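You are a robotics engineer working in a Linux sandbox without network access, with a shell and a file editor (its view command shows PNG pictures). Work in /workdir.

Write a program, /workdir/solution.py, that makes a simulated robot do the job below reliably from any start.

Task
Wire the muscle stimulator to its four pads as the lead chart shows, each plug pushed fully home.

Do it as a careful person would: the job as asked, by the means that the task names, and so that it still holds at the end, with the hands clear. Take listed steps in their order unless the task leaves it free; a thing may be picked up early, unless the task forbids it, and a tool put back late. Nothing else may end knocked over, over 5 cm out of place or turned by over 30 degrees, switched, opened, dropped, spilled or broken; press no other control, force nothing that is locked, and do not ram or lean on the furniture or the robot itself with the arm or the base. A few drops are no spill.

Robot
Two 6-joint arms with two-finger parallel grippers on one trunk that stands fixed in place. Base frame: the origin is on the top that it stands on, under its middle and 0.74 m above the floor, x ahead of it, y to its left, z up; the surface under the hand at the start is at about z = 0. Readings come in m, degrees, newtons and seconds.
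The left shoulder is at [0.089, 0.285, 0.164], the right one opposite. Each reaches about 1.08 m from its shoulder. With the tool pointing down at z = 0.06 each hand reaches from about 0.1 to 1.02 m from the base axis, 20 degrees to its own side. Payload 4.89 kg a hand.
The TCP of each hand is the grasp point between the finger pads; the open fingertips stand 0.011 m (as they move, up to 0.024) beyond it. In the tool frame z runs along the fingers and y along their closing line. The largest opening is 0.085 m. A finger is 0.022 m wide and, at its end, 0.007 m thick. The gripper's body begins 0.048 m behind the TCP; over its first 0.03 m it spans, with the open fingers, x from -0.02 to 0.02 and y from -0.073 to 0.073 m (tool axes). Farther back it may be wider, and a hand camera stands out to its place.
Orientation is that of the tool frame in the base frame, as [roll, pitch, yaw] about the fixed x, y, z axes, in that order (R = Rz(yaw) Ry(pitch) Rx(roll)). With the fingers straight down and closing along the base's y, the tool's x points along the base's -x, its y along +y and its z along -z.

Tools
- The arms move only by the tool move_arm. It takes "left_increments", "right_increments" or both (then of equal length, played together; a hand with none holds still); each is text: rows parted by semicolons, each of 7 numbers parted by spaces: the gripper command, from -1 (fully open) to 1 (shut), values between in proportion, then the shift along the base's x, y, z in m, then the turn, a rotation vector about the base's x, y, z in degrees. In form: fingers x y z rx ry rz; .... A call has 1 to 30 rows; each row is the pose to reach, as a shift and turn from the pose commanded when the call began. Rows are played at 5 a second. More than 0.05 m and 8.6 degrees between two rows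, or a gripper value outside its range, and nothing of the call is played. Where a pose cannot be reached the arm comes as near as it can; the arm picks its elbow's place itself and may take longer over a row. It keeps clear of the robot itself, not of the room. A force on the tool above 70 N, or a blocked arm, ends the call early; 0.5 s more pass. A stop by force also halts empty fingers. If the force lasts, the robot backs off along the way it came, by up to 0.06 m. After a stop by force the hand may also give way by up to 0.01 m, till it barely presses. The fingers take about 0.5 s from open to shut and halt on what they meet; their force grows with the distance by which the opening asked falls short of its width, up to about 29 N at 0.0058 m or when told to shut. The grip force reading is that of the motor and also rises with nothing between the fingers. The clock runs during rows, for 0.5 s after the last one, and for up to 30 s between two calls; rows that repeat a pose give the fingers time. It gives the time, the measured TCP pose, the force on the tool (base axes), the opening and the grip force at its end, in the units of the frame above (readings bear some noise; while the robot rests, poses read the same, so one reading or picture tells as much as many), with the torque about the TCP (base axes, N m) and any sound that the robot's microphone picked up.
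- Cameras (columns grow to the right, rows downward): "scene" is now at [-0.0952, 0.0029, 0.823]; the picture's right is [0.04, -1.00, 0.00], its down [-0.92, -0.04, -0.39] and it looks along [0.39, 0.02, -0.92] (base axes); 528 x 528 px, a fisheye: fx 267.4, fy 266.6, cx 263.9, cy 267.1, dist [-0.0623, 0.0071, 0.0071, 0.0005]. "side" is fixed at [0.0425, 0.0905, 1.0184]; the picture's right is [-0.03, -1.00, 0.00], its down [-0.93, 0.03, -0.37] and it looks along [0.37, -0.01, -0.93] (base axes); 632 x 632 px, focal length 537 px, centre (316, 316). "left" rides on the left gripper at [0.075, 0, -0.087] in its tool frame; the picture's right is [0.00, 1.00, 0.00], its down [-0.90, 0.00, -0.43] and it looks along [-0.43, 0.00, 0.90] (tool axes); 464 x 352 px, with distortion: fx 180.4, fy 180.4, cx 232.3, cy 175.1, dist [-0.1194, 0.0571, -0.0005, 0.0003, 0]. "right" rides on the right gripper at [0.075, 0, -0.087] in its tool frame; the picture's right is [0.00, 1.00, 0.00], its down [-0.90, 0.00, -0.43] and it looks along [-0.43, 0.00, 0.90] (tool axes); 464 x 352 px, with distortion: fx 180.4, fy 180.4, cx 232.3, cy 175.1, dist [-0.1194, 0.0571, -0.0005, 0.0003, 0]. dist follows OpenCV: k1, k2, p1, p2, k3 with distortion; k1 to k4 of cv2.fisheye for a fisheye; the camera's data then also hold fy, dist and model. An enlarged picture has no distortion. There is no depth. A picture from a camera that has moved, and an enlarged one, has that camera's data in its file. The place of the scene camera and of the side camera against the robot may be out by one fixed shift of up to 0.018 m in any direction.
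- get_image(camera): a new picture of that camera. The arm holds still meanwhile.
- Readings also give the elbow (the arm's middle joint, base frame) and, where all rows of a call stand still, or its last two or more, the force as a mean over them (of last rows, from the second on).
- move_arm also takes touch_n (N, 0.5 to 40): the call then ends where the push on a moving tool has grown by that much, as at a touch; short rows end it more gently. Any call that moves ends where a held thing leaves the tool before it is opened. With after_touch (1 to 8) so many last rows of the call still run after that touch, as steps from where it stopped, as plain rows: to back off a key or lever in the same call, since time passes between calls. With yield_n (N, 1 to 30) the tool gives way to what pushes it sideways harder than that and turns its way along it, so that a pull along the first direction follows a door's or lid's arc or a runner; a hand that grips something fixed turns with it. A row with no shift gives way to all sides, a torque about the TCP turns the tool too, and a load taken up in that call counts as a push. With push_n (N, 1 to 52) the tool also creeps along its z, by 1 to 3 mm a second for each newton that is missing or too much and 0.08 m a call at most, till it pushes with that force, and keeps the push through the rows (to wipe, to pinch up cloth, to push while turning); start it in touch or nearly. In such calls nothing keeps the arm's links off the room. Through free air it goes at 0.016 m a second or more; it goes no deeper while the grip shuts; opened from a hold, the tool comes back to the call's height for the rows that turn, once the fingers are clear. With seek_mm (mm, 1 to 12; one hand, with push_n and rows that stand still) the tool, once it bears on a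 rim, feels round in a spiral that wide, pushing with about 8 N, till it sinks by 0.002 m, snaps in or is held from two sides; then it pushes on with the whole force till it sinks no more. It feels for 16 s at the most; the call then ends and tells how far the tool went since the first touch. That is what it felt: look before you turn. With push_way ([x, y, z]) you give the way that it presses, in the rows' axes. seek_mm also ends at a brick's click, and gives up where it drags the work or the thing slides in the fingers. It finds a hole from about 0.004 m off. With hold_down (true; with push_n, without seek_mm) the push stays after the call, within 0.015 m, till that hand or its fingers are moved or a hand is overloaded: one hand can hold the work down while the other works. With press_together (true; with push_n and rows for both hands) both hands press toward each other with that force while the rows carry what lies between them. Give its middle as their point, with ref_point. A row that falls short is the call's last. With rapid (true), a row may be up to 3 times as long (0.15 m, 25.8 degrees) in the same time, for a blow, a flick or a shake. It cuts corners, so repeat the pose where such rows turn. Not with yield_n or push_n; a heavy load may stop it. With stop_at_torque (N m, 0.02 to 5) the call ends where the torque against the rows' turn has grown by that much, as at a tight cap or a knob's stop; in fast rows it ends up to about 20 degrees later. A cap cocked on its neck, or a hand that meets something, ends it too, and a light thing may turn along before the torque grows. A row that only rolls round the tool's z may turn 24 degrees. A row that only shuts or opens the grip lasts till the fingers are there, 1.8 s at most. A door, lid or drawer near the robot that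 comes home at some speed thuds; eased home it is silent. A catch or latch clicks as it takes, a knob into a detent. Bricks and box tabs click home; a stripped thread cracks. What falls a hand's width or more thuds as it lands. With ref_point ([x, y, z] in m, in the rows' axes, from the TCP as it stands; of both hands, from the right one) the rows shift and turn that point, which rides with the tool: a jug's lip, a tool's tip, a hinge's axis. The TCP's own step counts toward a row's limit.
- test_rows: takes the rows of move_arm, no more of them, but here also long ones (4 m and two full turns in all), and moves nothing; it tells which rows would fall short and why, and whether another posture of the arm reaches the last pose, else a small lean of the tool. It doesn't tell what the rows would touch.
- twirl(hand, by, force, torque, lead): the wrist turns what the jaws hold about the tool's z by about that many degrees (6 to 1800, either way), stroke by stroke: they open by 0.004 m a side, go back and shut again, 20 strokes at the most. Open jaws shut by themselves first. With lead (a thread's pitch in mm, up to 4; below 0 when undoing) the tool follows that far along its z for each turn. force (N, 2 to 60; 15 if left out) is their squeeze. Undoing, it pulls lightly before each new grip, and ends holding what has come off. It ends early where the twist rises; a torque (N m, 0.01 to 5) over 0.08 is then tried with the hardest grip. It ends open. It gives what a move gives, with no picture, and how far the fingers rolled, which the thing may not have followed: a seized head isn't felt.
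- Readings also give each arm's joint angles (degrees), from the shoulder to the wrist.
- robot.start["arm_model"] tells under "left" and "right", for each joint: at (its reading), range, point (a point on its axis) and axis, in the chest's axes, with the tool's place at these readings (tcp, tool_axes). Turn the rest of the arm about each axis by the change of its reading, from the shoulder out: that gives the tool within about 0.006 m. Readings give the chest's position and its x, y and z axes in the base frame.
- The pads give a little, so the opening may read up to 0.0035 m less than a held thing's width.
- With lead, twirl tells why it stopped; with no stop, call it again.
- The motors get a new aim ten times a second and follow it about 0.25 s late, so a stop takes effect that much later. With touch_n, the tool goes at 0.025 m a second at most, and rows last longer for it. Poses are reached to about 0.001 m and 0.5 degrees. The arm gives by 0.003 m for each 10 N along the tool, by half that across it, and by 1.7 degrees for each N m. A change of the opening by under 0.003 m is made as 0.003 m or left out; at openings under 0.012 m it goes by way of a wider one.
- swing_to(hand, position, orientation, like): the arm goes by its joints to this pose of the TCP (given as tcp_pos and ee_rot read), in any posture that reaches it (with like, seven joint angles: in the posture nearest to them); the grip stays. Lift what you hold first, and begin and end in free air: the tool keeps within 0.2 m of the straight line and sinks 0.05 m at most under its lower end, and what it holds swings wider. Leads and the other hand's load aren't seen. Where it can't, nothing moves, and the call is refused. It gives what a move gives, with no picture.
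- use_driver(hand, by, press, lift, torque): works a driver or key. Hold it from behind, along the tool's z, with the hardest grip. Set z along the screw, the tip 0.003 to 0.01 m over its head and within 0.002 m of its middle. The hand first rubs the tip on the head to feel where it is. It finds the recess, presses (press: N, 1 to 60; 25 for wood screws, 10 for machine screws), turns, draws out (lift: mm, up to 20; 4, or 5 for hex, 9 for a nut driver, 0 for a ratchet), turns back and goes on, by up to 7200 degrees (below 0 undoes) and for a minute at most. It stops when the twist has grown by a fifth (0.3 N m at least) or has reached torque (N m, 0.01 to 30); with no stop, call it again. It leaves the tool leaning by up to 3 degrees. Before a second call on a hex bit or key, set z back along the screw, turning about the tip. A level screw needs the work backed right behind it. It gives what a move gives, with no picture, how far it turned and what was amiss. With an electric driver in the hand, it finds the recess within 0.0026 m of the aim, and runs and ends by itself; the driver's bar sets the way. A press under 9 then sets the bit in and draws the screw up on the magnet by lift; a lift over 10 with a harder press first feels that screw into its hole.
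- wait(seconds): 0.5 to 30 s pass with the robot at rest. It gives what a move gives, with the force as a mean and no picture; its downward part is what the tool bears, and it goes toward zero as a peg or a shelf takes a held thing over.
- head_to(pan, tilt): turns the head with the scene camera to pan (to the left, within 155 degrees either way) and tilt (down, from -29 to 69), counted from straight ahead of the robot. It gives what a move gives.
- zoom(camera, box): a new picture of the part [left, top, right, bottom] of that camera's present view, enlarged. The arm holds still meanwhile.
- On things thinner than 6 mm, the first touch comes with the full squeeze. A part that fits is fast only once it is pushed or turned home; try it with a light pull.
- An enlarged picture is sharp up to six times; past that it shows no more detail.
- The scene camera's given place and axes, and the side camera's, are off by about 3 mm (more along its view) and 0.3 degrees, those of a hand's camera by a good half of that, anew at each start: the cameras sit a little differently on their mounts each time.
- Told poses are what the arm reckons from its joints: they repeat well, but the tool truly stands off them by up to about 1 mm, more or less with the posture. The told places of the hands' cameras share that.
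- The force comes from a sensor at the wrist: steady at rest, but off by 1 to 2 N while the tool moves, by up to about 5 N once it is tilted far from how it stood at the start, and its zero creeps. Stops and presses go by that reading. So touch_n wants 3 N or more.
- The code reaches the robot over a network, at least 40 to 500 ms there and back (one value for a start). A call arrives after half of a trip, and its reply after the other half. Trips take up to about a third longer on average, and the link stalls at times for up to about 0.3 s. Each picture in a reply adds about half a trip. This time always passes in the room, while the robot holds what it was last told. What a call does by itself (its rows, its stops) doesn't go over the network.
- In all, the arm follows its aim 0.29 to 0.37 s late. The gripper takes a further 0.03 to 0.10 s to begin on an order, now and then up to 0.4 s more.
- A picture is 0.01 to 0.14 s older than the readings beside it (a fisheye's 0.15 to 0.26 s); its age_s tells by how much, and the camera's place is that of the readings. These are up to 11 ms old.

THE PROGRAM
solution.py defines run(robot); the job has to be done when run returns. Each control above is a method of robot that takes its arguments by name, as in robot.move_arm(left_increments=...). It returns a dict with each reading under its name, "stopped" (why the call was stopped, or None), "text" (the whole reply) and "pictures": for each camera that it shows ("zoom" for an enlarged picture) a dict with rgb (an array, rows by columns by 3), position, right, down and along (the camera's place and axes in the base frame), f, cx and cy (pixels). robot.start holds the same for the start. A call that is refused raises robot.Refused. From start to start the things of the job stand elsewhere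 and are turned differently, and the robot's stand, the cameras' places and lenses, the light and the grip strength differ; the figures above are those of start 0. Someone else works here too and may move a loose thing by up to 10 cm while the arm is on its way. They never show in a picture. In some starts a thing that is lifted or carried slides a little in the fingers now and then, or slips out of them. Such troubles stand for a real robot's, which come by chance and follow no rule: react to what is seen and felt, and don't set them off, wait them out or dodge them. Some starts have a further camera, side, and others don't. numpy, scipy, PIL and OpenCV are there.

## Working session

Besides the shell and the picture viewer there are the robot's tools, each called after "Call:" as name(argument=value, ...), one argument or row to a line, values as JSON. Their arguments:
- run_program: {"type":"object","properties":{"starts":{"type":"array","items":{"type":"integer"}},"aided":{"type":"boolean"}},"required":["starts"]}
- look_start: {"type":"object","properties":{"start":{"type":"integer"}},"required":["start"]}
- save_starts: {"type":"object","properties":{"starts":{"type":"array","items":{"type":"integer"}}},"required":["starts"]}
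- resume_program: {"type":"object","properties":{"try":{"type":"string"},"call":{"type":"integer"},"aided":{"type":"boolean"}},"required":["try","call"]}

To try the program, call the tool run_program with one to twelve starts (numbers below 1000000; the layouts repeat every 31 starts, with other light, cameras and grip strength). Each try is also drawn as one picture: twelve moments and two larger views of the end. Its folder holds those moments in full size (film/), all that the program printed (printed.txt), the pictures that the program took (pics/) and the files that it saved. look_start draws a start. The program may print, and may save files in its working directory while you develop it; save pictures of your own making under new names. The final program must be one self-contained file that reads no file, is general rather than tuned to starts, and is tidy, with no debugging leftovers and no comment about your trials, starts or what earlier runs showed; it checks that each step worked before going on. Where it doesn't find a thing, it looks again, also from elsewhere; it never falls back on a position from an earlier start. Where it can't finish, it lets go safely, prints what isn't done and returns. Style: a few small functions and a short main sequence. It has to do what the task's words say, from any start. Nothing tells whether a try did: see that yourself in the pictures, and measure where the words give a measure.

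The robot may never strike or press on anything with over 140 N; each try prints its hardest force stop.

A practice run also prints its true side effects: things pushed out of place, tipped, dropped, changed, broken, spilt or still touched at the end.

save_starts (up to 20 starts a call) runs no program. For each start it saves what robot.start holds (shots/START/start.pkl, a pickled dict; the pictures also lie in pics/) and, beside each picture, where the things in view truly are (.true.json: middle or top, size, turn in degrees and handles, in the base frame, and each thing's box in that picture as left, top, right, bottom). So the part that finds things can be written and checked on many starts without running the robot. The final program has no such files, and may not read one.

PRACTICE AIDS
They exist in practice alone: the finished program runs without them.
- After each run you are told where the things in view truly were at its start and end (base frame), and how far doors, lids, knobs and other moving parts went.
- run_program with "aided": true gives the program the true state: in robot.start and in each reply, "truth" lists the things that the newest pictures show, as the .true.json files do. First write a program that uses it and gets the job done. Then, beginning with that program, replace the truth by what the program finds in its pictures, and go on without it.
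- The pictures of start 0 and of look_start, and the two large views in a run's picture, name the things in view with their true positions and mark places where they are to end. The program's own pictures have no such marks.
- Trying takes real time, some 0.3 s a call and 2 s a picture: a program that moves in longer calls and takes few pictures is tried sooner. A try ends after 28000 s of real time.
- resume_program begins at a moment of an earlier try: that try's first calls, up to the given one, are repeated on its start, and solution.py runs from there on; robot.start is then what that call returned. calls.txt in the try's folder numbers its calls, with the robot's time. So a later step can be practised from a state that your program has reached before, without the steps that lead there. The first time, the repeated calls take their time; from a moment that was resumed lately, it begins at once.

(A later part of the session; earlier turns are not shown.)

```bash
cd /workdir && cat src/p4_plugs.py
```

```text
# ---------------------------------------------------------------- taking a plug

GAPE, MOST_WINDING = 0.026, 240
LEANS = {'pad': (48, 42, 55, 36), 'output': (7, 16, -5, -12, -20)}


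def tool_axes(way, across, lean):
    """Tool axes with the fingers leaning from 'across' toward 'way', and the camera on that side."""
    way, side, across = plug_axes(way, across).T
    z = np.sin(np.radians(lean)) * way + np.cos(np.radians(lean)) * across
    return np.c_[np.cross(side, z), side, z]


def grasp_pose(spot, lean, behind, height):
    """TCP pose with the pads' lowest corner at this height, this far behind a spot on the table."""
    R = tool_axes(heading(spot[3]), -UP, lean)
    corner = at_height(spot[:2], height) - behind * heading(spot[3])
    return corner - R @ [-PAD_HALF * np.sign(lean), 0, FINGERTIP], R


def plug_grasp(plug, lean):
    """TCP pose that takes a lying plug by the rear part of its body."""
    rise, slope = PLUG_RADIUS - 0.0004, np.radians(abs(lean))
    span = min(rise / np.tan(slope), 2 * PAD_HALF * np.cos(slope)) - rise * np.tan(slope)
    return grasp_pose(plug, lean, 0.006 + max(-lean / 2000, 0) + np.sign(lean) * span / 2, 0.0004)


def planned_hold(lean):
    """The middle and the axis, in the tool frame, of a plug taken with this lean."""
    p, R = plug_grasp(np.zeros(4), lean)
    return (PLUG_RADIUS * UP - p) @ R, X @ R


def in_base(pose, hold):
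    return pose[0] + pose[1] @ hold[0], pose[1] @ hold[1]


def backed(pose, distance):
    return shifted(pose, -distance * pose[1][:, 2])


def grasp_room(scene, hand, colour, grasp, opening, own):
    """The least gap round the hand as it comes down on a lead, leaving out that lead within this half width."""
    gaps = [room(scene, hand, *(backed(grasp, distance) for distance in (0, 0.045, 0.09)))]
    for other, marks in scene.marks.items():
        x, y, z = ((at_height(marks, 0.003) - grasp[0]) @ grasp[1]).T
        apart = np.max([abs(x) - PAD_HALF, abs(y) - opening / 2 - 0.007, z - FINGERTIP], 0)
        gaps.append(0.004 + 3 * apart[(abs(y) > own) | (other != colour)].min(initial=1))
    return min(gaps)


def plug_room(scene, lead, plug, hand, lean, own=0.011):
    return grasp_room(scene, hand, lead.colour, plug_grasp(plug, lean), GAPE, own)


def usable_grips(scene, lead, end):
    """(cost, hand, lean of the fingers, spin at the hole) for each way in which this end can be put in, the best first."""
    grips = []
    for hand, (rank, lean) in product(MIRROR, enumerate(LEANS[end])):
        if choice := choose_across(scene, lead, end, hand, planned_hold(lean), -0.001):
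            grips.append((0.001 * rank + choice[1] + 0.005 * lead.grips_tried.count((end, hand, lean)), hand, lean,
                          spin(hand, entry_pose(planned_hold(lean), *scene.hole(lead, end), choice[0], 0))))
    if not grips:
        raise Trouble(f'its {end} is out of reach')
    return sorted(grips)


def winding(plug, hand, lean, final):
    """How far the hand turns from taking a plug to this final spin; too far, and the cord winds round it."""
    return abs(spin(hand, plug_grasp(plug, lean)) - final)


def setbacks_at(lead, spot):
    return sum(near(spot, [other], 0.025) for other in lead.setbacks)


def lies_well(scene, lead, end):
    """Whether a loose lead lies near this end's hole, under nothing and with nothing tall in between."""
    marks, hole = scene.marks[lead.colour], scene.hole(lead, end)[0]
    if len(scene.plugs[lead.colour]) < 2 or not near(np.array(scene.plugs[lead.colour]), [hole], 0.47).all():
        return False
    tall = np.vstack([scene.clutter, footprint(scene.poses['output'], CASE)[:, :2]]) if end == 'pad' else scene.clutter
    return lead.moved or not (pinned_by(scene, lead) or near(np.linspace(marks[::10], hole[:2], 20), tall, 0.012).any())


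def choose_plug(scene, lead, grips):
    """(plug, end, hand, lean) for the lead's next plug, such that a loose second one can be taken after it; or None."""
    plugs = scene.plugs[lead.colour]
    end = scene.first_end(lead, np.mean(plugs, 0)) if plugs else None
    if not end or not lead.seated and not lies_well(scene, lead, end):
        return None

    def gap(option):
        plug, _, hand, lean = option
        second = [max(plug_room(scene, lead, other, *grip[1:3], 1) for grip in grips[later])
                  for other in plugs for later in grips if other is not plug and later != end]
        return min([plug_room(scene, lead, plug, hand, lean)] + [max(gap, 0.003) if lead.moved else gap for gap in second])
    options = []
    for plug, (cost, hand, lean, final) in product(plugs, grips[end]):
        wound, setbacks = winding(plug, hand, lean, final), setbacks_at(lead, plug)
        if setbacks < 2 and wound < MOST_WINDING:
            cost += distance_to(plug, [scene.hole(lead, end)[0]]) / 1000 + 0.004 * setbacks + max(wound - 140, 0) / 15000
            options.append((cost, (plug, end, hand, lean)))
    return best_of(options, gap)


def sight(arm, colour, spot, z, finder):
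    """Of the poses that the finder picks out in the hand camera's view, the one most like this spot."""
    step = 0.001
    xy = grid(spot[:2] - 0.06, spot[:2] + 0.06, step)
    view = top_view([arm.look(at_height(spot[:2], z), 2.2)], at_height(xy, z))
    found = [other for other in finder(lead_mask(view, colour, step), xy, step, spot[3] + np.arange(-30, 31, 3))
             if near(other, [spot], 0.03)]
    if not found:
        raise Trouble(f'the {colour} lead is not where it was')
    return min(found, key=lambda other: np.linalg.norm(other[:2] - spot[:2]) + abs(other[3] - spot[3]) / 2000)


def come_down(arm, scene, grasp):
    """Lower the open fingers to a grasp on the table, feeling for anything beneath them."""
    if clearance(scene, arm.hand, grasp) < -0.012:
        raise Trouble('there is no room for the hand')
    arm.go(shifted(backed(grasp, 0.012), 0.01 * UP), 0.03)
    arm.play(straight(arm.told, grasp, 0.004), touch_n=6)
    if np.linalg.norm(arm.pose[0] - grasp[0]) > 0.0028:
        raise Trouble('something lies in the way of the fingers')


def pick_plug(arm, scene, lead, plug, lean):
    """Pick a plug off the table; gives its middle and axis in the tool frame."""
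    arm.opening = GAPE
    travel(arm, scene, backed(plug_grasp(plug, lean), 0.09))
    plug = sight(arm, lead.colour, plug, PLUG_RADIUS, find_plugs)
    come_down(arm, scene, plug_grasp(plug, lean))
    middle = at_height(plug[:2], PLUG_RADIUS)
    pic = arm.look(middle, 4.5)
    middle, axis = fit_plug(pic, lead.colour, middle, heading(plug[3]), (0.003, 0.003, 0.003, 5, 3))
    if cord_across(pic, middle, axis):
        lead.setbacks.append(plug[:2])
        raise Trouble('a cord lies across its plug')
    sag = turn(Y, 0.5 + lean / 20)  # The weight of the cord turns the plug a little in the fingers.
    hold = (middle - arm.pose[0]) @ arm.pose[1] * [1, 0, 1], sag @ unit(axis @ arm.pose[1] * [1, 0, 1])
    DEBUG.append(('hold', *hold))
    arm.take()
    arm.go(shifted(arm.told, 0.08 * UP), 0.02)
    return check_hold(arm, lead.colour, hold)


def check_hold(arm, colour, hold):
    """How the plug sits in the fingers now."""
    if not 0.009 < arm.width < 0.0135:
        raise Trouble(f'the {colour} plug is not in the fingers')
    pic = arm.look(in_base(arm.pose, hold)[0] + 0.003 * arm.pose[1] @ hold[1], 4.5)
    middle, axis = in_base(arm.pose, hold)
    off = (fit_plug(pic, colour, middle, axis, (0.004, 0.003, 0.0002, 0.1, 0.1))[0] - middle) @ arm.pose[1]
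    aside = hold[0][1] + off[1]
    aside += finger_middle(pic, shifted(arm.pose, aside * arm.pose[1][:, 1]), arm.width)
    DEBUG.append(('aside', round(float(hold[0][1] + off[1]) * 1e3, 2), round(float(aside) * 1e3, 2), round(float(off @ hold[1]) * 1e3, 1)))
    return hold[0] * [1, 0, 1] + aside * Y + off @ hold[1] * hold[1], hold[1]


def let_go(arm, opening=GAPE):
    arm.grip(opening)
    arm.taken_at, clear = None, backed(arm.told, 0.04)
    arm.play(straight(arm.told, clear, 0.02) + straight(clear, shifted(clear, 0.06 * UP), 0.03))


# ---------------------------------------------------------------- plugging in

MISSES = (0, 0), (0, 1.6), (0, -1.6), (1.5, 0), (-1.5, 0), (0, 3.2), (0, -3.2)


def entry_pose(hold, hole, way, across, depth):
    """TCP pose that puts the held pin's tip this deep into a hole, with the fingers leaning to 'across'."""
    R = plug_axes(way, across) @ plug_axes(hold[1], UP).T
    return hole + (depth - PIN - BODY / 2) * way - R @ hold[0], R


def viewpoints(hold, end, hole, way, across):
    """Poses on the way to a hole: to take in the whole thing, to aim, to come down from, and just before the hole."""
    pose = entry_pose(hold, hole, way, across, 0)
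    if end == 'pad':
        return [(hole + 0.16 * UP - 0.05 * across, tool_axes(way, across, 62)),
                *(shifted(pose, z * UP) for z in (0.04, 0.025, 0.005))]
    return [shifted(pose, by) for by in (0.05 * way + 0.06 * UP - 0.08 * across, 0.025 * way + 0.068 * UP,
                                         0.046 * UP - 0.012 * way, -0.012 * way)]


def stretch(hand, pose):
    """The share of its length that the arm needs for a pose."""
    q = inverse(hand, pose)
    return 9 if q is None else np.cos(np.radians(q[2] / 2))


def can_bear(scene, hand, pose):
    """Whether the arm has room at a pose over the stimulator, also once it has come down and given way under its push."""
    if clearance(scene, hand, pose, alone=True) < 0.004:
        return False
    sunk = forward(hand, inverse(hand, pose))[1] - [0, 0, 0.045, 0]
    return min(scene.gap_to(sunk), (sunk[:, 2] - sunk[:, 3]).min()) > 0.005


def brace_options(scene, hand):
    """Costs and poses for pressing on the stimulator with this hand, and the balls that then cover its arm."""
    if hand not in scene.braces:
        found = []
        for v, side, lean, yaw in product((-0.075, 0, 0.075), range(-120, 121, 30), (15, 35, 55, 68), (-90, 0, 90, 180)):
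            R = turn(heading(side + 90), lean) @ tool_axes(heading(yaw), -UP, 0)
            pose = placed(scene.poses['output'], [0.025, v, CASE_TOP + 0.02]) - FINGERTIP * R[:, 2], R
            if stretch(hand, pose) < 0.97 and can_bear(scene, hand, pose):
                found.append((lean / 10000, pose, arm_balls(hand, inverse(hand, pose))))
        scene.braces[hand] = found
    return scene.braces[hand]


def arm_gaps(options, hand, poses):
    """For each of the other arm's options, the room that it leaves this one at these poses."""
    if not options or any(inverse(hand, pose) is None for pose in poses):
        return np.array([-1])
    ours = np.vstack([arm_balls(hand, inverse(hand, pose)) for pose in poses])
    return gaps_between(np.vstack([balls for *_, balls in options]), ours).reshape(len(options), -1).min(1) - ARMS_APART


def choose_across(scene, lead, end, hand, hold, least=-0.008):
    """The way that the fingers lean to at the hole, and its cost; None if they have no room there."""
    (hole, way), taken_at = scene.hole(lead, end), scene.arms[hand].taken_at
    if end == 'pad':
        options = [(abs(a - 90) / 30000, heading(a) * MIRROR[hand]) for a in range(-90, 270, 15)]
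    else:
        options = [(a ** 2 / 400000, turn(way, a) @ -UP) for a in range(-55, 56, 5)]
    if end == 'pad' and taken_at is not None:
        options = [(cost + max(abs(spin(hand, entry_pose(hold, hole, way, across, 0)) - spin(hand, taken_at)) - 140, 0) / 15000,
                    across) for cost, across in options]

    def gap(option):
        poses = [*viewpoints(hold, end, hole, way, option[0]), entry_pose(hold, hole, way, option[0], PIN)]
        free = min(room(scene, hand, *poses), *((0.985 - stretch(hand, pose)) / 3 for pose in poses))
        if end == 'pad' or free < least:
            return free
        return min(free, arm_gaps(brace_options(scene, OTHER[hand]), hand, poses[-2:]).max() / 2)
    choice = best_of([(cost, (across, cost)) for cost, across in options], gap, 0.008, least)
    return choice and (choice[0], choice[1] + max(0.008 - gap(choice), 0))


def locate(scene, end, pic):
    """Find the board or the stimulator again in a picture; True if it is about where it was."""
    before = scene.poses[end]
    pose = find_flat([pic], end, before[:2] - 0.12, before[:2] + 0.12, before[3] + np.arange(-30, 31, 3), 0.3)
    if pose is None:
        raise Trouble(f'the {THINGS[end]} is not where it was')
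    still = np.linalg.norm(pose[:2] - before[:2]) < 0.03 and abs(pose[3] - before[3]) < 10
    scene.poses[end] = fit_flat(pic, end, pose) if still else pose
    scene.map_obstacles()
    return still


def carry(arm, scene, lead, end, hold):
    """Bring the held plug over its hole and find the thing again there; gives the way the fingers lean to."""
    for _ in range(3):
        choice = choose_across(scene, lead, end, arm.hand, hold)
        if choice is None:
            raise Trouble('there is no room to put its plug in')
        goal, via, anchor = viewpoints(hold, end, *scene.hole(lead, end), choice[0])[0], [], None
        if lead.seated and arm.taken_at is not None and np.linalg.norm(goal[0] - arm.told[0]) > 0.2:
            anchor = scene.hole(lead, *lead.seated)[0]
            tops = [(at_height(anchor[:2], z), goal[1]) for z in (0.38, 0.34, 0.3, 0.26, 0.22)]
            via = [top for top in tops if clearance(scene, arm.hand, top) > 0][:1]
        travel(arm, scene, goal, via, 0.035, anchor=anchor)
        if locate(scene, end, arm.look(placed(scene.poses[end], 0.04 * UP), 1.25)):
            better = choose_across(scene, lead, end, arm.hand, hold) if end == 'output' else None
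            return (better if better and better[0] @ choice[0] > 0.9 else choice)[0]
    raise Trouble(f'the {THINGS[end]} does not keep still')


def depth_of(arm, hold, hole, way):
    middle, axis = in_base(arm.pose, hold)
    return (middle + (BODY / 2 + PIN) * axis - hole) @ way


def take_aim(arm, scene, lead, end, hold, across):
    """Measure the thing from close by; gives its hole and the way in."""
    hole, way = scene.hole(lead, end)
    arm.go(viewpoints(hold, end, hole, way, across)[1], 0.03)
    middle = hole if end == 'pad' else placed(scene.poses[end], [0.01, 0, CASE_TOP])
    scene.poses[end] = fit_flat(arm.look(middle, 2 if end == 'pad' else 1.5), end, scene.poses[end])
    return scene.hole(lead, end)


def brace(scene, hand, way):
    """Set the other hand over the stimulator, clear of this one; gives the force that it has to press with.

    The farther it stands beside the line of the push, the harder it has to press.
    """
    arm, at = scene.arms[OTHER[hand]], scene.arms[hand].pose
    options, braces = [], brace_options(scene, arm.hand)
    for (cost, pose, _), gap in zip(braces, arm_gaps(braces, hand, [at, shifted(at, 0.01 * way)])):
        aside = abs(np.cross(backed(pose, -FINGERTIP)[0] - at[0], way)[2])
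        options.append((cost + aside ** 2, (pose, gap, aside)))
    for _ in range(4):
        choice = best_of(options, lambda option: min(option[1], 0.015 + clearance(scene, arm.hand, backed(option[0], 0.06))),
                         0.025, -0.012)
        if choice is None:
            break
        arm.opening = 0.012
        try:
            travel(arm, scene, backed(choice[0], 0.06))
        except Trouble:
            options = [pair for pair in options if angle_of(pair[1][0][1] @ choice[0][1].T) > 35]
            continue
        arm.bracing = True
        arm.play(straight(arm.told, choice[0], 0.02))
        return min(32 + 130 * choice[2], 50)
    raise Trouble('there is no room to hold the stimulator')


def bear_down(arm, force):
    """Press on the stimulator's top and keep pressing."""
    arm.play([arm.told] * 8, push_n=force, push_way=[0, 0, -1], hold_down=True)
    if arm.force[2] < force / 2:
        raise Trouble(f'the {arm.hand} hand does not bear on the stimulator')


def ease_off(arm):
    """Take the hand off the stimulator; the arm has given way by as much as it pressed."""
    arm.play(straight(arm.told, shifted(arm.told, (0.0006 * max(arm.force[2], 0) + 0.004) * UP), 0.01))
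    arm.play(straight(arm.told, backed(arm.told, 0.06), 0.03))
    arm.bracing = False


def cord_in_gap(arm, hold, hole):
    """Whether a cord lies between a held plug and the pad below it, as thick in the picture as it would be there."""
    pic, step = arm.look(hole + 0.008 * UP, 4), 0.0002
    middle, axis = in_base(arm.pose, hold)
    gap = (hole - middle) @ axis - BODY / 2
    v, w = np.moveaxis(grid((-0.014, -0.008), (0.014, gap + 0.008), step), -1, 0)
    view = top_view([pic], hole + v[..., None] * arm.pose[1][:, 1] + w[..., None] * UP)
    for colour in HUES:
        mask = cv2.morphologyEx(np.uint8(tint(view, colour) > 0.4), cv2.MORPH_CLOSE, disc(0.0012, step))
        thick, bulky = (cv2.morphologyEx(mask, cv2.MORPH_OPEN, disc(width, step)) for width in (0.0024, 0.0046))
        cord = (thick > cv2.dilate(bulky, disc(0.002, step))) & inside(v, w, (-0.0065, 0.0065, 0, gap - 0.001))
        DEBUG.append(('gap', colour, round(cord.sum() * step ** 2 * 1e6, 1)))
        if cord.sum() * step ** 2 > 7e-6:
            return True
    return False


def shed_cords(arm, scene, hold, hole, across):
    """Bring the pin down to a pad with no cord under the plug: where one gets there, sweep in from a side instead."""
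    low = entry_pose(hold, hole, -UP, across, -0.0015)
    sides = [0.025 * turn(UP, a) @ across for a in (0, 180, 90, -90)]
    for side in [side for side in sides if room(scene, arm.hand, shifted(low, side), shifted(low, -side)) > -0.003][:2]:
        if not cord_in_gap(arm, hold, hole):
            return
        corners = [arm.told] + [shifted(low, by) for by in (0.05 * UP, 0.05 * UP + side, side, -side, -0.003 * -UP)]
        arm.follow([pose for a, b in zip(corners, corners[1:]) for pose in straight(a, b, 0.0125) + [b]])


def find_hole(arm, hold, hole, way, across, force):
    """Try the pin lightly at and round the aim; True once it enters."""
    for miss in MISSES:
        aim = hole + plug_axes(way, across)[:, 1:] @ miss / 1000
        arm.follow([entry_pose(hold, aim, way, across, -0.0025)])
        arm.play(straight(arm.told, entry_pose(hold, aim, way, across, 0.007), 0.001), touch_n=force)
        DEBUG.append(('peck', miss, round(float(depth_of(arm, hold, hole, way)) * 1e3, 1), hold))
        if depth_of(arm, hold, hole, way) > 0.0027:
            return True
        arm.follow([entry_pose(hold, aim, way, across, -0.005)])
    return False


def push_home(scene, arm, end, hold, hole, way):
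    """Push the entered plug home and let go; where it binds, a new grip lets it set itself straight."""
    weight = brace(scene, arm.hand, way) if end == 'output' else None
    for again, force in enumerate((17, 25, 32)):
        if again:
            arm.grip(0.017)
            arm.grip(0)
        if weight:
            bear_down(scene.arms[OTHER[arm.hand]], weight)
        left = max(PIN - depth_of(arm, hold, hole, way), 0.002)
        arm.play(straight(arm.told, shifted(arm.told, (left + 0.009) * way), 0.0016), touch_n=force)
        if abs(arm.force @ way) > 6:
            arm.play([shifted(arm.pose, -0.0005 * way)])
        DEBUG.append(('pushed', round(float(depth_of(arm, hold, hole, way)) * 1e3, 1), (in_base(arm.pose, hold)[0] + BODY / 2 * in_base(arm.pose, hold)[1] - hole) @ plug_axes(way, arm.pose[1][:, 2]) * 1e3))
        if depth_of(arm, hold, hole, way) > PIN - 0.001:
            break
    let_go(arm)


def plug_in(scene, lead, plug, end, hand, lean):
    """Pick up a plug and put it into this end's hole."""
    arm = scene.arms[hand]
    lead.grips_tried.append((end, hand, lean))
    hold = pick_plug(arm, scene, lead, plug, lean)
    across = carry(arm, scene, lead, end, hold)
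    lead.moved = True
    for force in (6, 9):
        hole, way = take_aim(arm, scene, lead, end, hold, across)
        hold = check_hold(arm, lead.colour, hold)
        above, before = viewpoints(hold, end, hole, way, across)[2:]
        arm.follow(straight(arm.told, above, 0.03) + straight(above, before, 0.025))
        if end == 'pad':
            shed_cords(arm, scene, hold, hole, across)
        if find_hole(arm, hold, hole, way, across, force):
            lead.seated[end], arm.taken_at = (hand, hold), None
            return push_home(scene, arm, end, hold, hole, way)
        arm.follow([before] + straight(before, above, 0.025))
    raise Trouble(f'the {lead.colour} plug does not enter its hole')


def push_again(scene, lead, end):
    """Take hold of a plug that stands out of its hole, and push it home."""
    hand, hold = lead.seated[end]
    arm = scene.arms[hand]
    arm.opening = GAPE
    lead.setbacks.append(scene.hole(lead, end)[0][:2])
    across = carry(arm, scene, lead, end, hold)
    hole, way = take_aim(arm, scene, lead, end, hold, across)
    grasp = entry_pose(hold, hole, way, across, PIN - lead.gaps[end])
    arm.go(backed(grasp, 0.04), 0.03)
    arm.go(grasp, 0.005, touch_n=8)
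    arm.grip(0)
    if not 0.009 < arm.width < 0.0165:
        raise Trouble(f'the {lead.colour} plug is not in the fingers')
    push_home(scene, arm, end, hold, hole, way)
```

```bash
cd /workdir && cat src/p5_cords.py src/p6_main.py
```

```text
# ---------------------------------------------------------------- moving things out of the way

PINCH = 0.02
FEET = [(SHOULDER * mirror * [1, 1, 0], 0.075) for mirror in MIRROR.values()] + [(0.02 * X, 0.045)]


def pinch_pose(spot, flip, lean, height=0.0):
    return grasp_pose(spot + [0, 0, 0, flip], lean, 0, height)


def is_plug(scene, lead, spot):
    return any(spot is plug for plug in scene.plugs[lead.colour])


def tip_pose(case, hand, stance, height):
    """TCP pose with one tip of the shut fingers this high over the stimulator's end on this hand's side."""
    side, (twist, lean, roll) = -MIRROR[hand][1], stance
    inward = heading(case[3] - side * 90)
    R = turn(inward, roll) @ turn(np.cross(inward, UP), lean) @ tool_axes(heading(case[3] + twist), -UP, 0)
    tip = R @ [-PAD_HALF * np.sign(R[2, 0].round(2)), -0.007 * np.sign(R[2, 1]), FINGERTIP]
    return placed(case, [0, side * (CASE[3] - 0.01), CASE_TOP + height]) - tip, R


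def tip_options(scene, hand):
    """Costs and stances for tipping the stimulator with this hand, and the balls that then cover its arm."""
    found = []
    for stance in product((0, 180), (20, 35, 50), (0, -25, 25)):
        pose = tip_pose(scene.poses['output'], hand, stance, 0.02)
        if can_bear(scene, hand, pose) and clearance(scene, hand, shifted(pose, 0.08 * UP), alone=True) > 0.002:
            found.append(((stance[1] + abs(stance[2])) / 5000, stance, arm_balls(hand, inverse(hand, pose))))
    return found


def lifting(hand, grasp, height=0.35):
    """Poses that draw the fingers back from a pinch, then raise them upright and clear of the arm's own base."""
    clear, top, base = backed(grasp, 0.09), at_height(grasp[0][:2], height), SHOULDER * MIRROR[hand]
    top[0] = max(top[0], base[0] + np.sqrt(max(0.27 ** 2 - (top[1] - base[1]) ** 2, 0)))
    upright = tool_axes(np.cross(UP, grasp[1][:, 1]), -UP, 0)
    return straight(grasp, clear, 0.03) + straight(clear, (top, upright), 0.03)


def choose_pinch(scene, lead, places, tipper=None):
    """(hand, spot, stance, step) for taking a lead at one of the (cost, spot, step) places, with room for that step.

    With no step, the lead is to be lifted. If a hand has to tip the stimulator meanwhile, the other one takes the lead and leaves it room.
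    """
    hands, tips = ([OTHER[tipper]], tip_options(scene, tipper)) if tipper else (MIRROR, [])
    stances = list(product((0, 180), (0, -20, 20), (0, -20, 20, -35, 35)))
    options = [(cost + (abs(lean) + abs(twist)) / 4000 + 0.004 * (spot[1] * MIRROR[hand][1] > 0.15)
                + 0.02 * setbacks_at(lead, spot), (hand, spot, (flip + twist, lean), step))
               for (cost, spot, step), hand, (flip, twist, lean) in product(places, hands, stances)]

    def gap(option):
        hand, spot, stance, step = option
        grasp, widths = pinch_pose(spot, *stance), (GAPE, 0.011) if is_plug(scene, lead, spot) else (PINCH, 0.006)
        least = grasp_room(scene, hand, lead.colour, grasp, *widths)
        if least <= -0.002:
            return least
        onward = lifting(hand, grasp)[::-3] if step is None else [shifted(grasp, step)]
        return min(least, room(scene, hand, *onward), 0.008 + arm_gaps(tips, hand, [grasp, *onward]).max() if tipper else 1)
    choice = best_of(options, gap, least=-0.002)
    if choice is None:
        raise Trouble('there is no room to take it')
    return choice


def pinch(arm, scene, lead, spot, stance):
    """Take a lead between the fingertips."""
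    arm.opening = GAPE if is_plug(scene, lead, spot) else PINCH
    travel(arm, scene, backed(pinch_pose(spot, *stance), 0.09))
    if is_plug(scene, lead, spot):
        spot = sight(arm, lead.colour, spot, PLUG_RADIUS, find_plugs)
    else:
        spot = sight(arm, lead.colour, spot, 0.0015, lambda *view: find_cord(*view, 0.003))
    come_down(arm, scene, pinch_pose(spot, *stance, -0.001))
    arm.take()
    if not 0.0012 < arm.width < 0.0135:
        raise Trouble('it is not in the fingers')
    arm.play([shifted(arm.told, 0.005 * UP)])


def pinned_by(scene, lead):
    """The end ('pad', 'output') whose thing may stand on the cord of a lead that lies as it was found; or None."""
    if lead.moved or lead.seated:
        return None
    hidden = scene.cover('output')
    onward = [(spot[:3] + t * heading(spot[3]))[:2] for spot in scene.cords[lead.colour] if near(spot, hidden, 0.025)
              for t in np.linspace(-0.12, 0.12, 25)]
    marks, case = scene.marks[lead.colour], hidden if lead.snags else footprint(scene.poses['output'], CASE)
    if near(np.vstack([marks, *onward]), case, 0.008).any():
        return 'output'
    return 'pad' if near(marks, footprint(scene.poses['pad'], BOARD), 0.008).any() else None


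def choose_lift(scene, lead):
    """(hand, spot, stance, place of the nearest loose plug) for lifting a lead.

    It is best taken mid-cord, but close to a loose plug if it is half wired or has to be drawn from under something.
    """
    marks, plugs, pinned = scene.marks[lead.colour], scene.plugs[lead.colour], pinned_by(scene, lead)
    if not len(marks):
        raise Trouble('it is not in view')
    farthest = distance_to(marks, scene.hole(lead, *lead.seated)[:1]).argmax() if lead.seated else marks[:, 0].argmin()
    ends, places = [placed(plug, 0.005 * X)[:2] for plug in plugs] or [marks[farthest]], []
    for spot in scene.cords[lead.colour] + plugs:
        hang = distance_to(spot, ends)
        if not pinned:
            places.append((abs(hang - (0.09 if lead.seated else CORD / 2)) / 5, spot, None))
        elif hang < 0.13:
            places.append(((abs(hang - 0.04) + abs(spot[1] - scene.poses[pinned][1])) / 5, spot, None))
    tipper = 'right' if marks[:, 1].mean() > scene.poses['output'][1] else 'left'
    hand, spot, stance, _ = choose_pinch(scene, lead, places, tipper if pinned == 'output' else None)
    return hand, spot, stance, min(ends, key=lambda end: distance_to(spot, [end]))


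def free_places(scene, lead, length):
    """(cost, place) pairs: free places for the plugs of a lead whose cord is laid out along the place's heading."""
    hard = np.vstack([scene.clutter] + [ring(foot, radius, 24)[0][:, :2] for foot, radius in FEET]
                     + [footprint(scene.poses[end], box)[:, :2] for end, (box, _) in SHAPES.items()])
    soft = np.vstack([marks for colour, marks in scene.marks.items() if colour != lead.colour])
    xy = grid((0.14, -0.34), (0.56, 0.9), 0.025).reshape(-1, 2)
    yaws = np.arange(-180, 180, 15) if lead.seated else np.arange(-120, 121, 15)
    holes = [scene.hole(lead, next(iter(lead.seated), None) or scene.first_end(lead, spot))[0][:2] for spot in xy]
    far, costs = np.linalg.norm(xy - holes, axis=1), []
    for yaw in yaws:
        if lead.seated:  # The cord should run on toward its seated end, and not double back over the plug.
            course = (1 - unit(holes - xy) @ heading(yaw)[:2]) / 30 + np.maximum(0.27 - far, 0) / 6
        else:
            course = np.maximum(far - 0.25, 0) / 10 + abs(yaw) / 30000
        line = xy[:, None] + np.linspace(-0.035, length + 0.02, 10)[:, None] * heading(yaw)[:2]
        gaps = [distance_to(line, points, 0.1) for points in (hard, soft)]
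        plugs, cord = np.minimum(*gaps)[:, :3].min(1), gaps[0].min(1)
        surveyed = inside(line[..., 0], line[..., 1], (0.07, 0.64, -0.46, min(scene.wall, 1) - 0.05)).all(1)
        costs.append(np.where((plugs > 0.025) & (cord > 0.015) & (far < 0.42) & surveyed, 0, np.inf)
                     + np.maximum(0.075 - plugs, 0) + np.maximum(0.06 - cord, 0) / 2
                     + np.maximum(0.04 - gaps[1], 0).mean(1) / 3 + course)
    return sorted([(row[k], np.r_[spot, 0, yaws[k]]) for spot, row in zip(xy, np.transpose(costs))
                   for k in row.argsort()[:5:2] if row[k] < np.inf], key=lambda pair: pair[0])


def takeable(scene, place, grips):
    """The share of the plugs that one of these grips could take, of those that come to lie about at this place."""
    plugs = [place + [*aside * heading(place[3] + 90), 180 + twist] for aside, twist in product((-0.03, 0.03), (-30, 30))]
    return np.mean([any(winding(plug, hand, lean, final) < MOST_WINDING - 10
                        and all(clearance(scene, hand, backed(plug_grasp(plug, lean), back)) > 0.003 for back in (0, 0.09))
                        for _, hand, lean, final in grips) for plug in plugs])


def landings(scene, lead, grips, start, length):
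    """(cost, place) pairs: free places, not far from the start, where the lead's plugs could well be taken."""
    found = []
    for cost, place in free_places(scene, lead, length):
        if len(found) > 40 and cost > sorted(pair[0] for pair in found)[20]:
            break
        shares = {end: takeable(scene, place, choices) for end, choices in grips.items()}
        if shares[scene.first_end(lead, place)]:
            found.append((cost + 0.04 * sum(1 - share for share in shares.values()) + distance_to(place, [start]) / 60, place))
    return found


def laying(drop):
    """The hand's way, from the place where a hanging plug is set down, that lays out the cord above it."""
    if drop < 0.35:
        return np.array([[0, 0, drop + 0.04], [drop + 0.02, 0, 0.034]])
    return np.array([[0, 0.03, drop + 0.04], [0.22, 0.03, drop - 0.18], [0.22, -0.03, drop - 0.23], [CORD - drop, -0.03, 0.036]])


def plan_carry(scene, lead, grips, hand, spot, stance, plug):
    """How high to lift a pinched cord, and poses that then carry it and lay it out where its plugs can be taken."""
    hang, grasp = min(distance_to(spot, [plug]), CORD / 2), pinch_pose(spot, *stance)
    drop = hang if lead.seated else CORD - hang
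    tops = [lifting(hand, grasp, z)[-1] for z in (min(drop + 0.21, 0.62), min(drop + 0.15, 0.54), 0.35)]
    top = next((pose for pose in tops if clearance(scene, hand, pose) > 0), tops[-1])
    anchors, steps = [scene.hole(lead, end)[0] for end in lead.seated], laying(drop)
    facing = 180 * int((plug - spot[:2]) @ heading(spot[3] + stance[0])[:2] > 0)
    sides = {90: 0, -90: 0} if hang > 0.15 else {facing: 0, facing - 45: 0.003, facing + 45: 0.003, 90: 0.01, -90: 0.01}

    def poses(option):
        place, side = option
        R = tool_axes(heading(place[3] + side), -UP, 0)
        corners = [top] + [(p, R) for p in placed(place, [[*steps[0, :2], min(top[0][2], 0.54)], *steps])]
        return [pose for a, b in zip(corners, corners[1:]) for pose in straight(a, b, 0.025)]

    def gap(option):
        path = poses(option)
        slack = [CORD - hang - 0.04 - np.linalg.norm(pose[0] - anchor) for pose in path for anchor in anchors]
        return min([room(scene, hand, *path[::-2]), *slack])
    options = landings(scene, lead, grips, spot, steps[:, 0].max())
    choice = best_of([(cost + sides[side] + abs((place[3] + side - spot[3] - stance[0] + 180) % 360 - 180) / 30000, (place, side))
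                      for cost, place in options for side in sides], gap)
    if choice is None:
        raise Trouble('there is no free place for it')
    DEBUG.append(('landing', choice, hang))
    return top[0][2], poses(choice)


def tip_up(arm, scene, stroke):
    """Bear on the stimulator's end on this arm's side and draw it outward, so that its other end comes up."""
    options, lifter = tip_options(scene, arm.hand), scene.arms[OTHER[arm.hand]]
    gaps = arm_gaps(options, lifter.hand, [lifter.pose, *lifting(lifter.hand, lifter.pose)[::-3]])
    choice = best_of([(cost, (stance, gap)) for (cost, stance, _), gap in zip(options, gaps)], lambda option: option[1],
                     least=-0.012)
    if choice is None:
        raise Trouble('there is no room to tip the stimulator off it')
    arm.opening = 0
    travel(arm, scene, tip_pose(scene.poses['output'], arm.hand, choice[0], 0.1), least=-0.012)
    with suppress(Trouble):  # The other hand may hide it.
        locate(scene, 'output', arm.look(placed(scene.poses['output'], 0.04 * UP), 1.25))
    arm.bracing, drag = True, -stroke * MIRROR[arm.hand][1] * heading(scene.poses['output'][3] + 90)
    arm.go(tip_pose(scene.poses['output'], arm.hand, choice[0], 0.02), 0.02)
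    bear_down(arm, 52)
    arm.play(straight(arm.told, shifted(arm.told, drag), 0.002))
    return drag


def move_lead(scene, lead, hand, spot, stance, height, path):
    """Lift a lead, feeling whether it snags, and carry it to where its plugs can be taken."""
    arm, helper, tries = scene.arms[hand], scene.arms[OTHER[hand]], min(lead.snags, 2)
    pinned = pinned_by(scene, lead) == 'output'
    pinch(arm, scene, lead, spot, stance)
    drag = tip_up(helper, scene, 0.02 + 0.003 * tries) if pinned else None
    feel = {'touch_n': 5 + tries} if pinned or tries or is_plug(scene, lead, spot) else {}
    free = arm.play(lifting(hand, arm.told, height), 6, **feel)
    if not free:
        lead.snags += 1
        arm.play(straight(arm.told, shifted(arm.taken_at, 0.015 * UP), 0.02), touch_n=6)
        let_go(arm, GAPE)
    if pinned:
        helper.play(straight(helper.told, shifted(helper.told, -0.75 * drag), 0.002))
        ease_off(helper)
        park(helper, scene)
    if not free:
        raise Trouble('it does not come up freely')
    arm.follow(straight(arm.told, path[0], 0.025) + path[1:])
    lead.moved = True
    let_go(arm, GAPE)


def foot_touched(scene, lead):
    """The foot of the robot that a lead lies against or very close to, or None."""
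    for foot, radius in FEET:
        if near(scene.marks[lead.colour], scene.shadow(np.linspace(foot, foot + 0.1 * UP, 6)), radius + 0.022).sum() > 5:
            return foot
    return None


def choose_tug(scene, lead):
    """(hand, spot, stance, step) for drawing a lead's cord away from the robot's foot."""
    foot, marks = foot_touched(scene, lead), scene.marks[lead.colour]
    closest = marks[distance_to(marks, [foot]).argmin()]
    return choose_pinch(scene, lead, [
        (distance_to(spot, [closest]) / 5 + abs(veer) / 10000, spot,
         turn(UP, veer) @ unit(spot[:3] - foot) * 0.07 + 0.015 * UP)
        for spot, veer in product(scene.cords[lead.colour], (0, -40, 40))
        if near(spot, [closest], 0.17) and not near(spot, [scene.hole(lead, 'pad')[0]], 0.14)])


def tug_cord(scene, lead, hand, spot, stance, step):
    """Draw a wired cord aside, gently enough to leave its plugs in."""
    arm = scene.arms[hand]
    lead.tugs += 1
    pinch(arm, scene, lead, spot, stance)
    arm.play(straight(arm.told, shifted(arm.told, step), 0.01), touch_n=4)
    let_go(arm, PINCH)


def plan_slide(scene):
    """(hand, pose, stroke) for sliding the stimulator back a little, if no hand fits between it and the robot."""
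    case = scene.poses['output']
    way, blockers = heading(case[3]), np.vstack([at_height(scene.clutter, 0), footprint(scene.poses['pad'], BOARD)])
    u, v, _ = ((blockers - case[:3]) @ turn(UP, case[3])).T
    stroke = min(0.245 - distance_to(placed(case, SOCKETS), [foot for foot, _ in FEET]).min(),
                 scene.first.poses['output'][0] + 0.033 - case[0],
                 u[inside(u, v, (CASE[1], 1, CASE[2], CASE[3]))].min(initial=1) - CASE[1] - 0.005)
    if stroke < 0.018:
        return None
    options = []
    for hand, lean, aside, before in product(MIRROR, (12, 5), range(-60, 61, 10), (0.03, 0.022)):
        R = tool_axes(way, turn(way, aside) @ -UP, lean)
        pose = placed(case, [CASE[0] - before, 0, 0.028]) - R @ [PAD_HALF, 0, FINGERTIP], R
        options.append((abs(aside) / 20000 - lean / 3000 - before / 2, (hand, pose, stroke)))
    return best_of(options, lambda option: room(scene, option[0], option[1], backed(option[1], 0.06)), least=-0.005)


def slide_back(scene, _, hand, pose, stroke):
    """Feel for the stimulator's front with shut fingers, and push it back by this stroke."""
    arm, way = scene.arms[hand], heading(scene.poses['output'][3])
    arm.opening = 0
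    travel(arm, scene, backed(pose, 0.06), least=-0.01)
    arm.go(pose, 0.02, touch_n=6)
    if arm.play(straight(arm.told, shifted(arm.told, 0.06 * way), 0.003), touch_n=4):
        raise Trouble('the stimulator is not where it was')
    arm.go(shifted(arm.told, (stroke + 0.002) * (way + 0.1 * UP)), 0.003, touch_n=35)


# ---------------------------------------------------------------- the job

MOST_STEPS, MOST_TUGS = 60, 4


def open_work(scene):
    """The leads that need work, the most urgent first; once all are wired, those that lie against the robot."""
    def urgency(lead):
        marks = scene.marks[lead.colour]
        in_the_way = near(marks, footprint(scene.poses['output'], (-0.18, -0.05, -0.11, 0.11)), 0.005).sum() > 50
        left = not len(marks) or marks[:, 1].mean() > scene.poses['pad'][1] + 0.1
        return (len(lead.setbacks) // 3, not lead.seated, not lead.moved, not pinned_by(scene, lead), not in_the_way,
                left, -PADS[lead.pad, 1], lead.output)
    return sorted([lead for lead in scene.leads if lead.undone()]
                  or [lead for lead in scene.leads if lead.tugs < MOST_TUGS and foot_touched(scene, lead) is not None],
                  key=urgency)


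def plan_step(scene, lead):
    """What to do next for a lead: the place that is concerned, the action and its further arguments."""
    if not lead.undone():
        choice = choose_tug(scene, lead)
        return choice[1], tug_cord, choice
    case, loose = scene.poses['output'], [end for end in THINGS if end not in lead.seated]
    for end in lead.undone():
        if end in lead.seated and setbacks_at(lead, scene.hole(lead, end)[0]) < 4:
            return scene.hole(lead, end)[0], push_again, [end]
    if not loose:
        raise Trouble('its plug does not go home')
    if not setbacks_at(lead, case) and (choice := plan_slide(scene)):
        return case, slide_back, choice
    grips = {end: usable_grips(scene, lead, end) for end in loose}
    if choice := choose_plug(scene, lead, grips):
        return choice[0], plug_in, choice
    hand, spot, stance, plug = choose_lift(scene, lead)
    DEBUG.append(('pinch', hand, spot, stance, plug, pinned_by(scene, lead)))
    return spot, move_lead, (hand, spot, stance, *plan_carry(scene, lead, grips, hand, spot, stance, plug))


def put_back(arm, scene):
    arm.play(straight(arm.told, shifted(arm.told, 0.03 * UP), 0.02))
    travel(arm, scene, shifted(arm.taken_at, 0.04 * UP), step=0.03)
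    arm.play(straight(arm.told, shifted(arm.taken_at, 0.003 * UP), 0.005), touch_n=6)


def withdraw(scene):
    """Put back what a hand still holds, lift the hands clear and park both arms."""
    arms = sorted(scene.arms.values(), key=lambda arm: not arm.bracing)
    for arm in arms:
        if arm.taken_at is not None and arm.width > 0.001:
            with suppress(Trouble):
                put_back(arm, scene)
        if arm.bracing:
            ease_off(arm)
        elif arm.opening == 0 or arm.pose[0][2] < 0.1:
            let_go(arm)
    for arm in arms + arms:
        if abs(arm.q - PARK).max() > 3:
            with suppress(Trouble):
                park(arm, scene)


def calibrate(head, scene):
    """Correct the head camera's place by where a hand camera sees the board."""
    head.calibrated, lead = True, scene.leads[0]
    _, hand, lean, _ = usable_grips(scene, lead, 'pad')[0]
    try:
        carry(scene.arms[hand], scene, lead, 'pad', planned_hold(lean))
    finally:
        withdraw(scene)
    board = scene.poses['pad']
    if locate(scene, 'pad', head.look(footprint(board, 1.25 * np.array(BOARD)))):
        head.correct(at_height(board[:2], 0) - scene.poses['pad'][:3])
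        DEBUG.append(('shift', head.shift))


def take_step(scene):
    """Do one step for the most urgent lead that allows one."""
    for lead in open_work(scene):
        try:
            place, action, arguments = plan_step(scene, lead)
        except Trouble as trouble:
            print(f'{lead.colour} lead: {trouble}')
            continue
        DEBUG.append(('work', lead.colour, lead.undone(), action.__name__, place, arguments[1:] if action is plug_in else arguments[2:] if action in (slide_back, tug_cord) else ''))
        try:
            action(scene, lead, *arguments)
        except Trouble as trouble:
            print(f'{lead.colour} lead: {trouble}')
            lead.setbacks.append(place[:2])
        return withdraw(scene)
    raise Trouble('no lead can be worked on')


def clear_the_view(arms):
    """Raise the arms that are not parked, then swing them to where they park."""
    arms = [arm for arm in arms.values() if abs(arm.q - PARK).max() > 3]
    for arm in arms:
        arm.opening = GAPE
        arm.play(swung(arm.hand, arm.q, np.r_[arm.q[0], PARK[1:]], 0.045))
    for arm in arms:
        arm.play(swung(arm.hand, arm.q, PARK, 0.045))


def report(leads):
    """Print what is left undone."""
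    ends = [f'the {lead.colour} lead into {f"pad {lead.letter}" if end == "pad" else f"output {lead.output + 1}"}'
            for lead in leads for end in lead.undone()]
    print('Not done:', ', '.join(ends) or ('a cord still lies against the robot' if leads else 'none of the wiring'))


def run(robot):
    arms, head, leads = {hand: Arm(robot, hand) for hand in MIRROR}, Head(robot), []
    pans = [0, 15, -15, 30, 0, 8]
    head.aim(pans.pop(0))
    for _ in range(MOST_STEPS):
        try:
            clear_the_view(arms)
            leads = leads or read_wiring(head)
            scene = survey(head, arms, leads)
            if not head.calibrated:
                calibrate(head, scene)
            elif open_work(scene):
                take_step(scene)
            else:
                return
        except Trouble as trouble:
            print(trouble)
            if not pans:
                break
            head.aim(pans.pop(0))
    report(leads)
```

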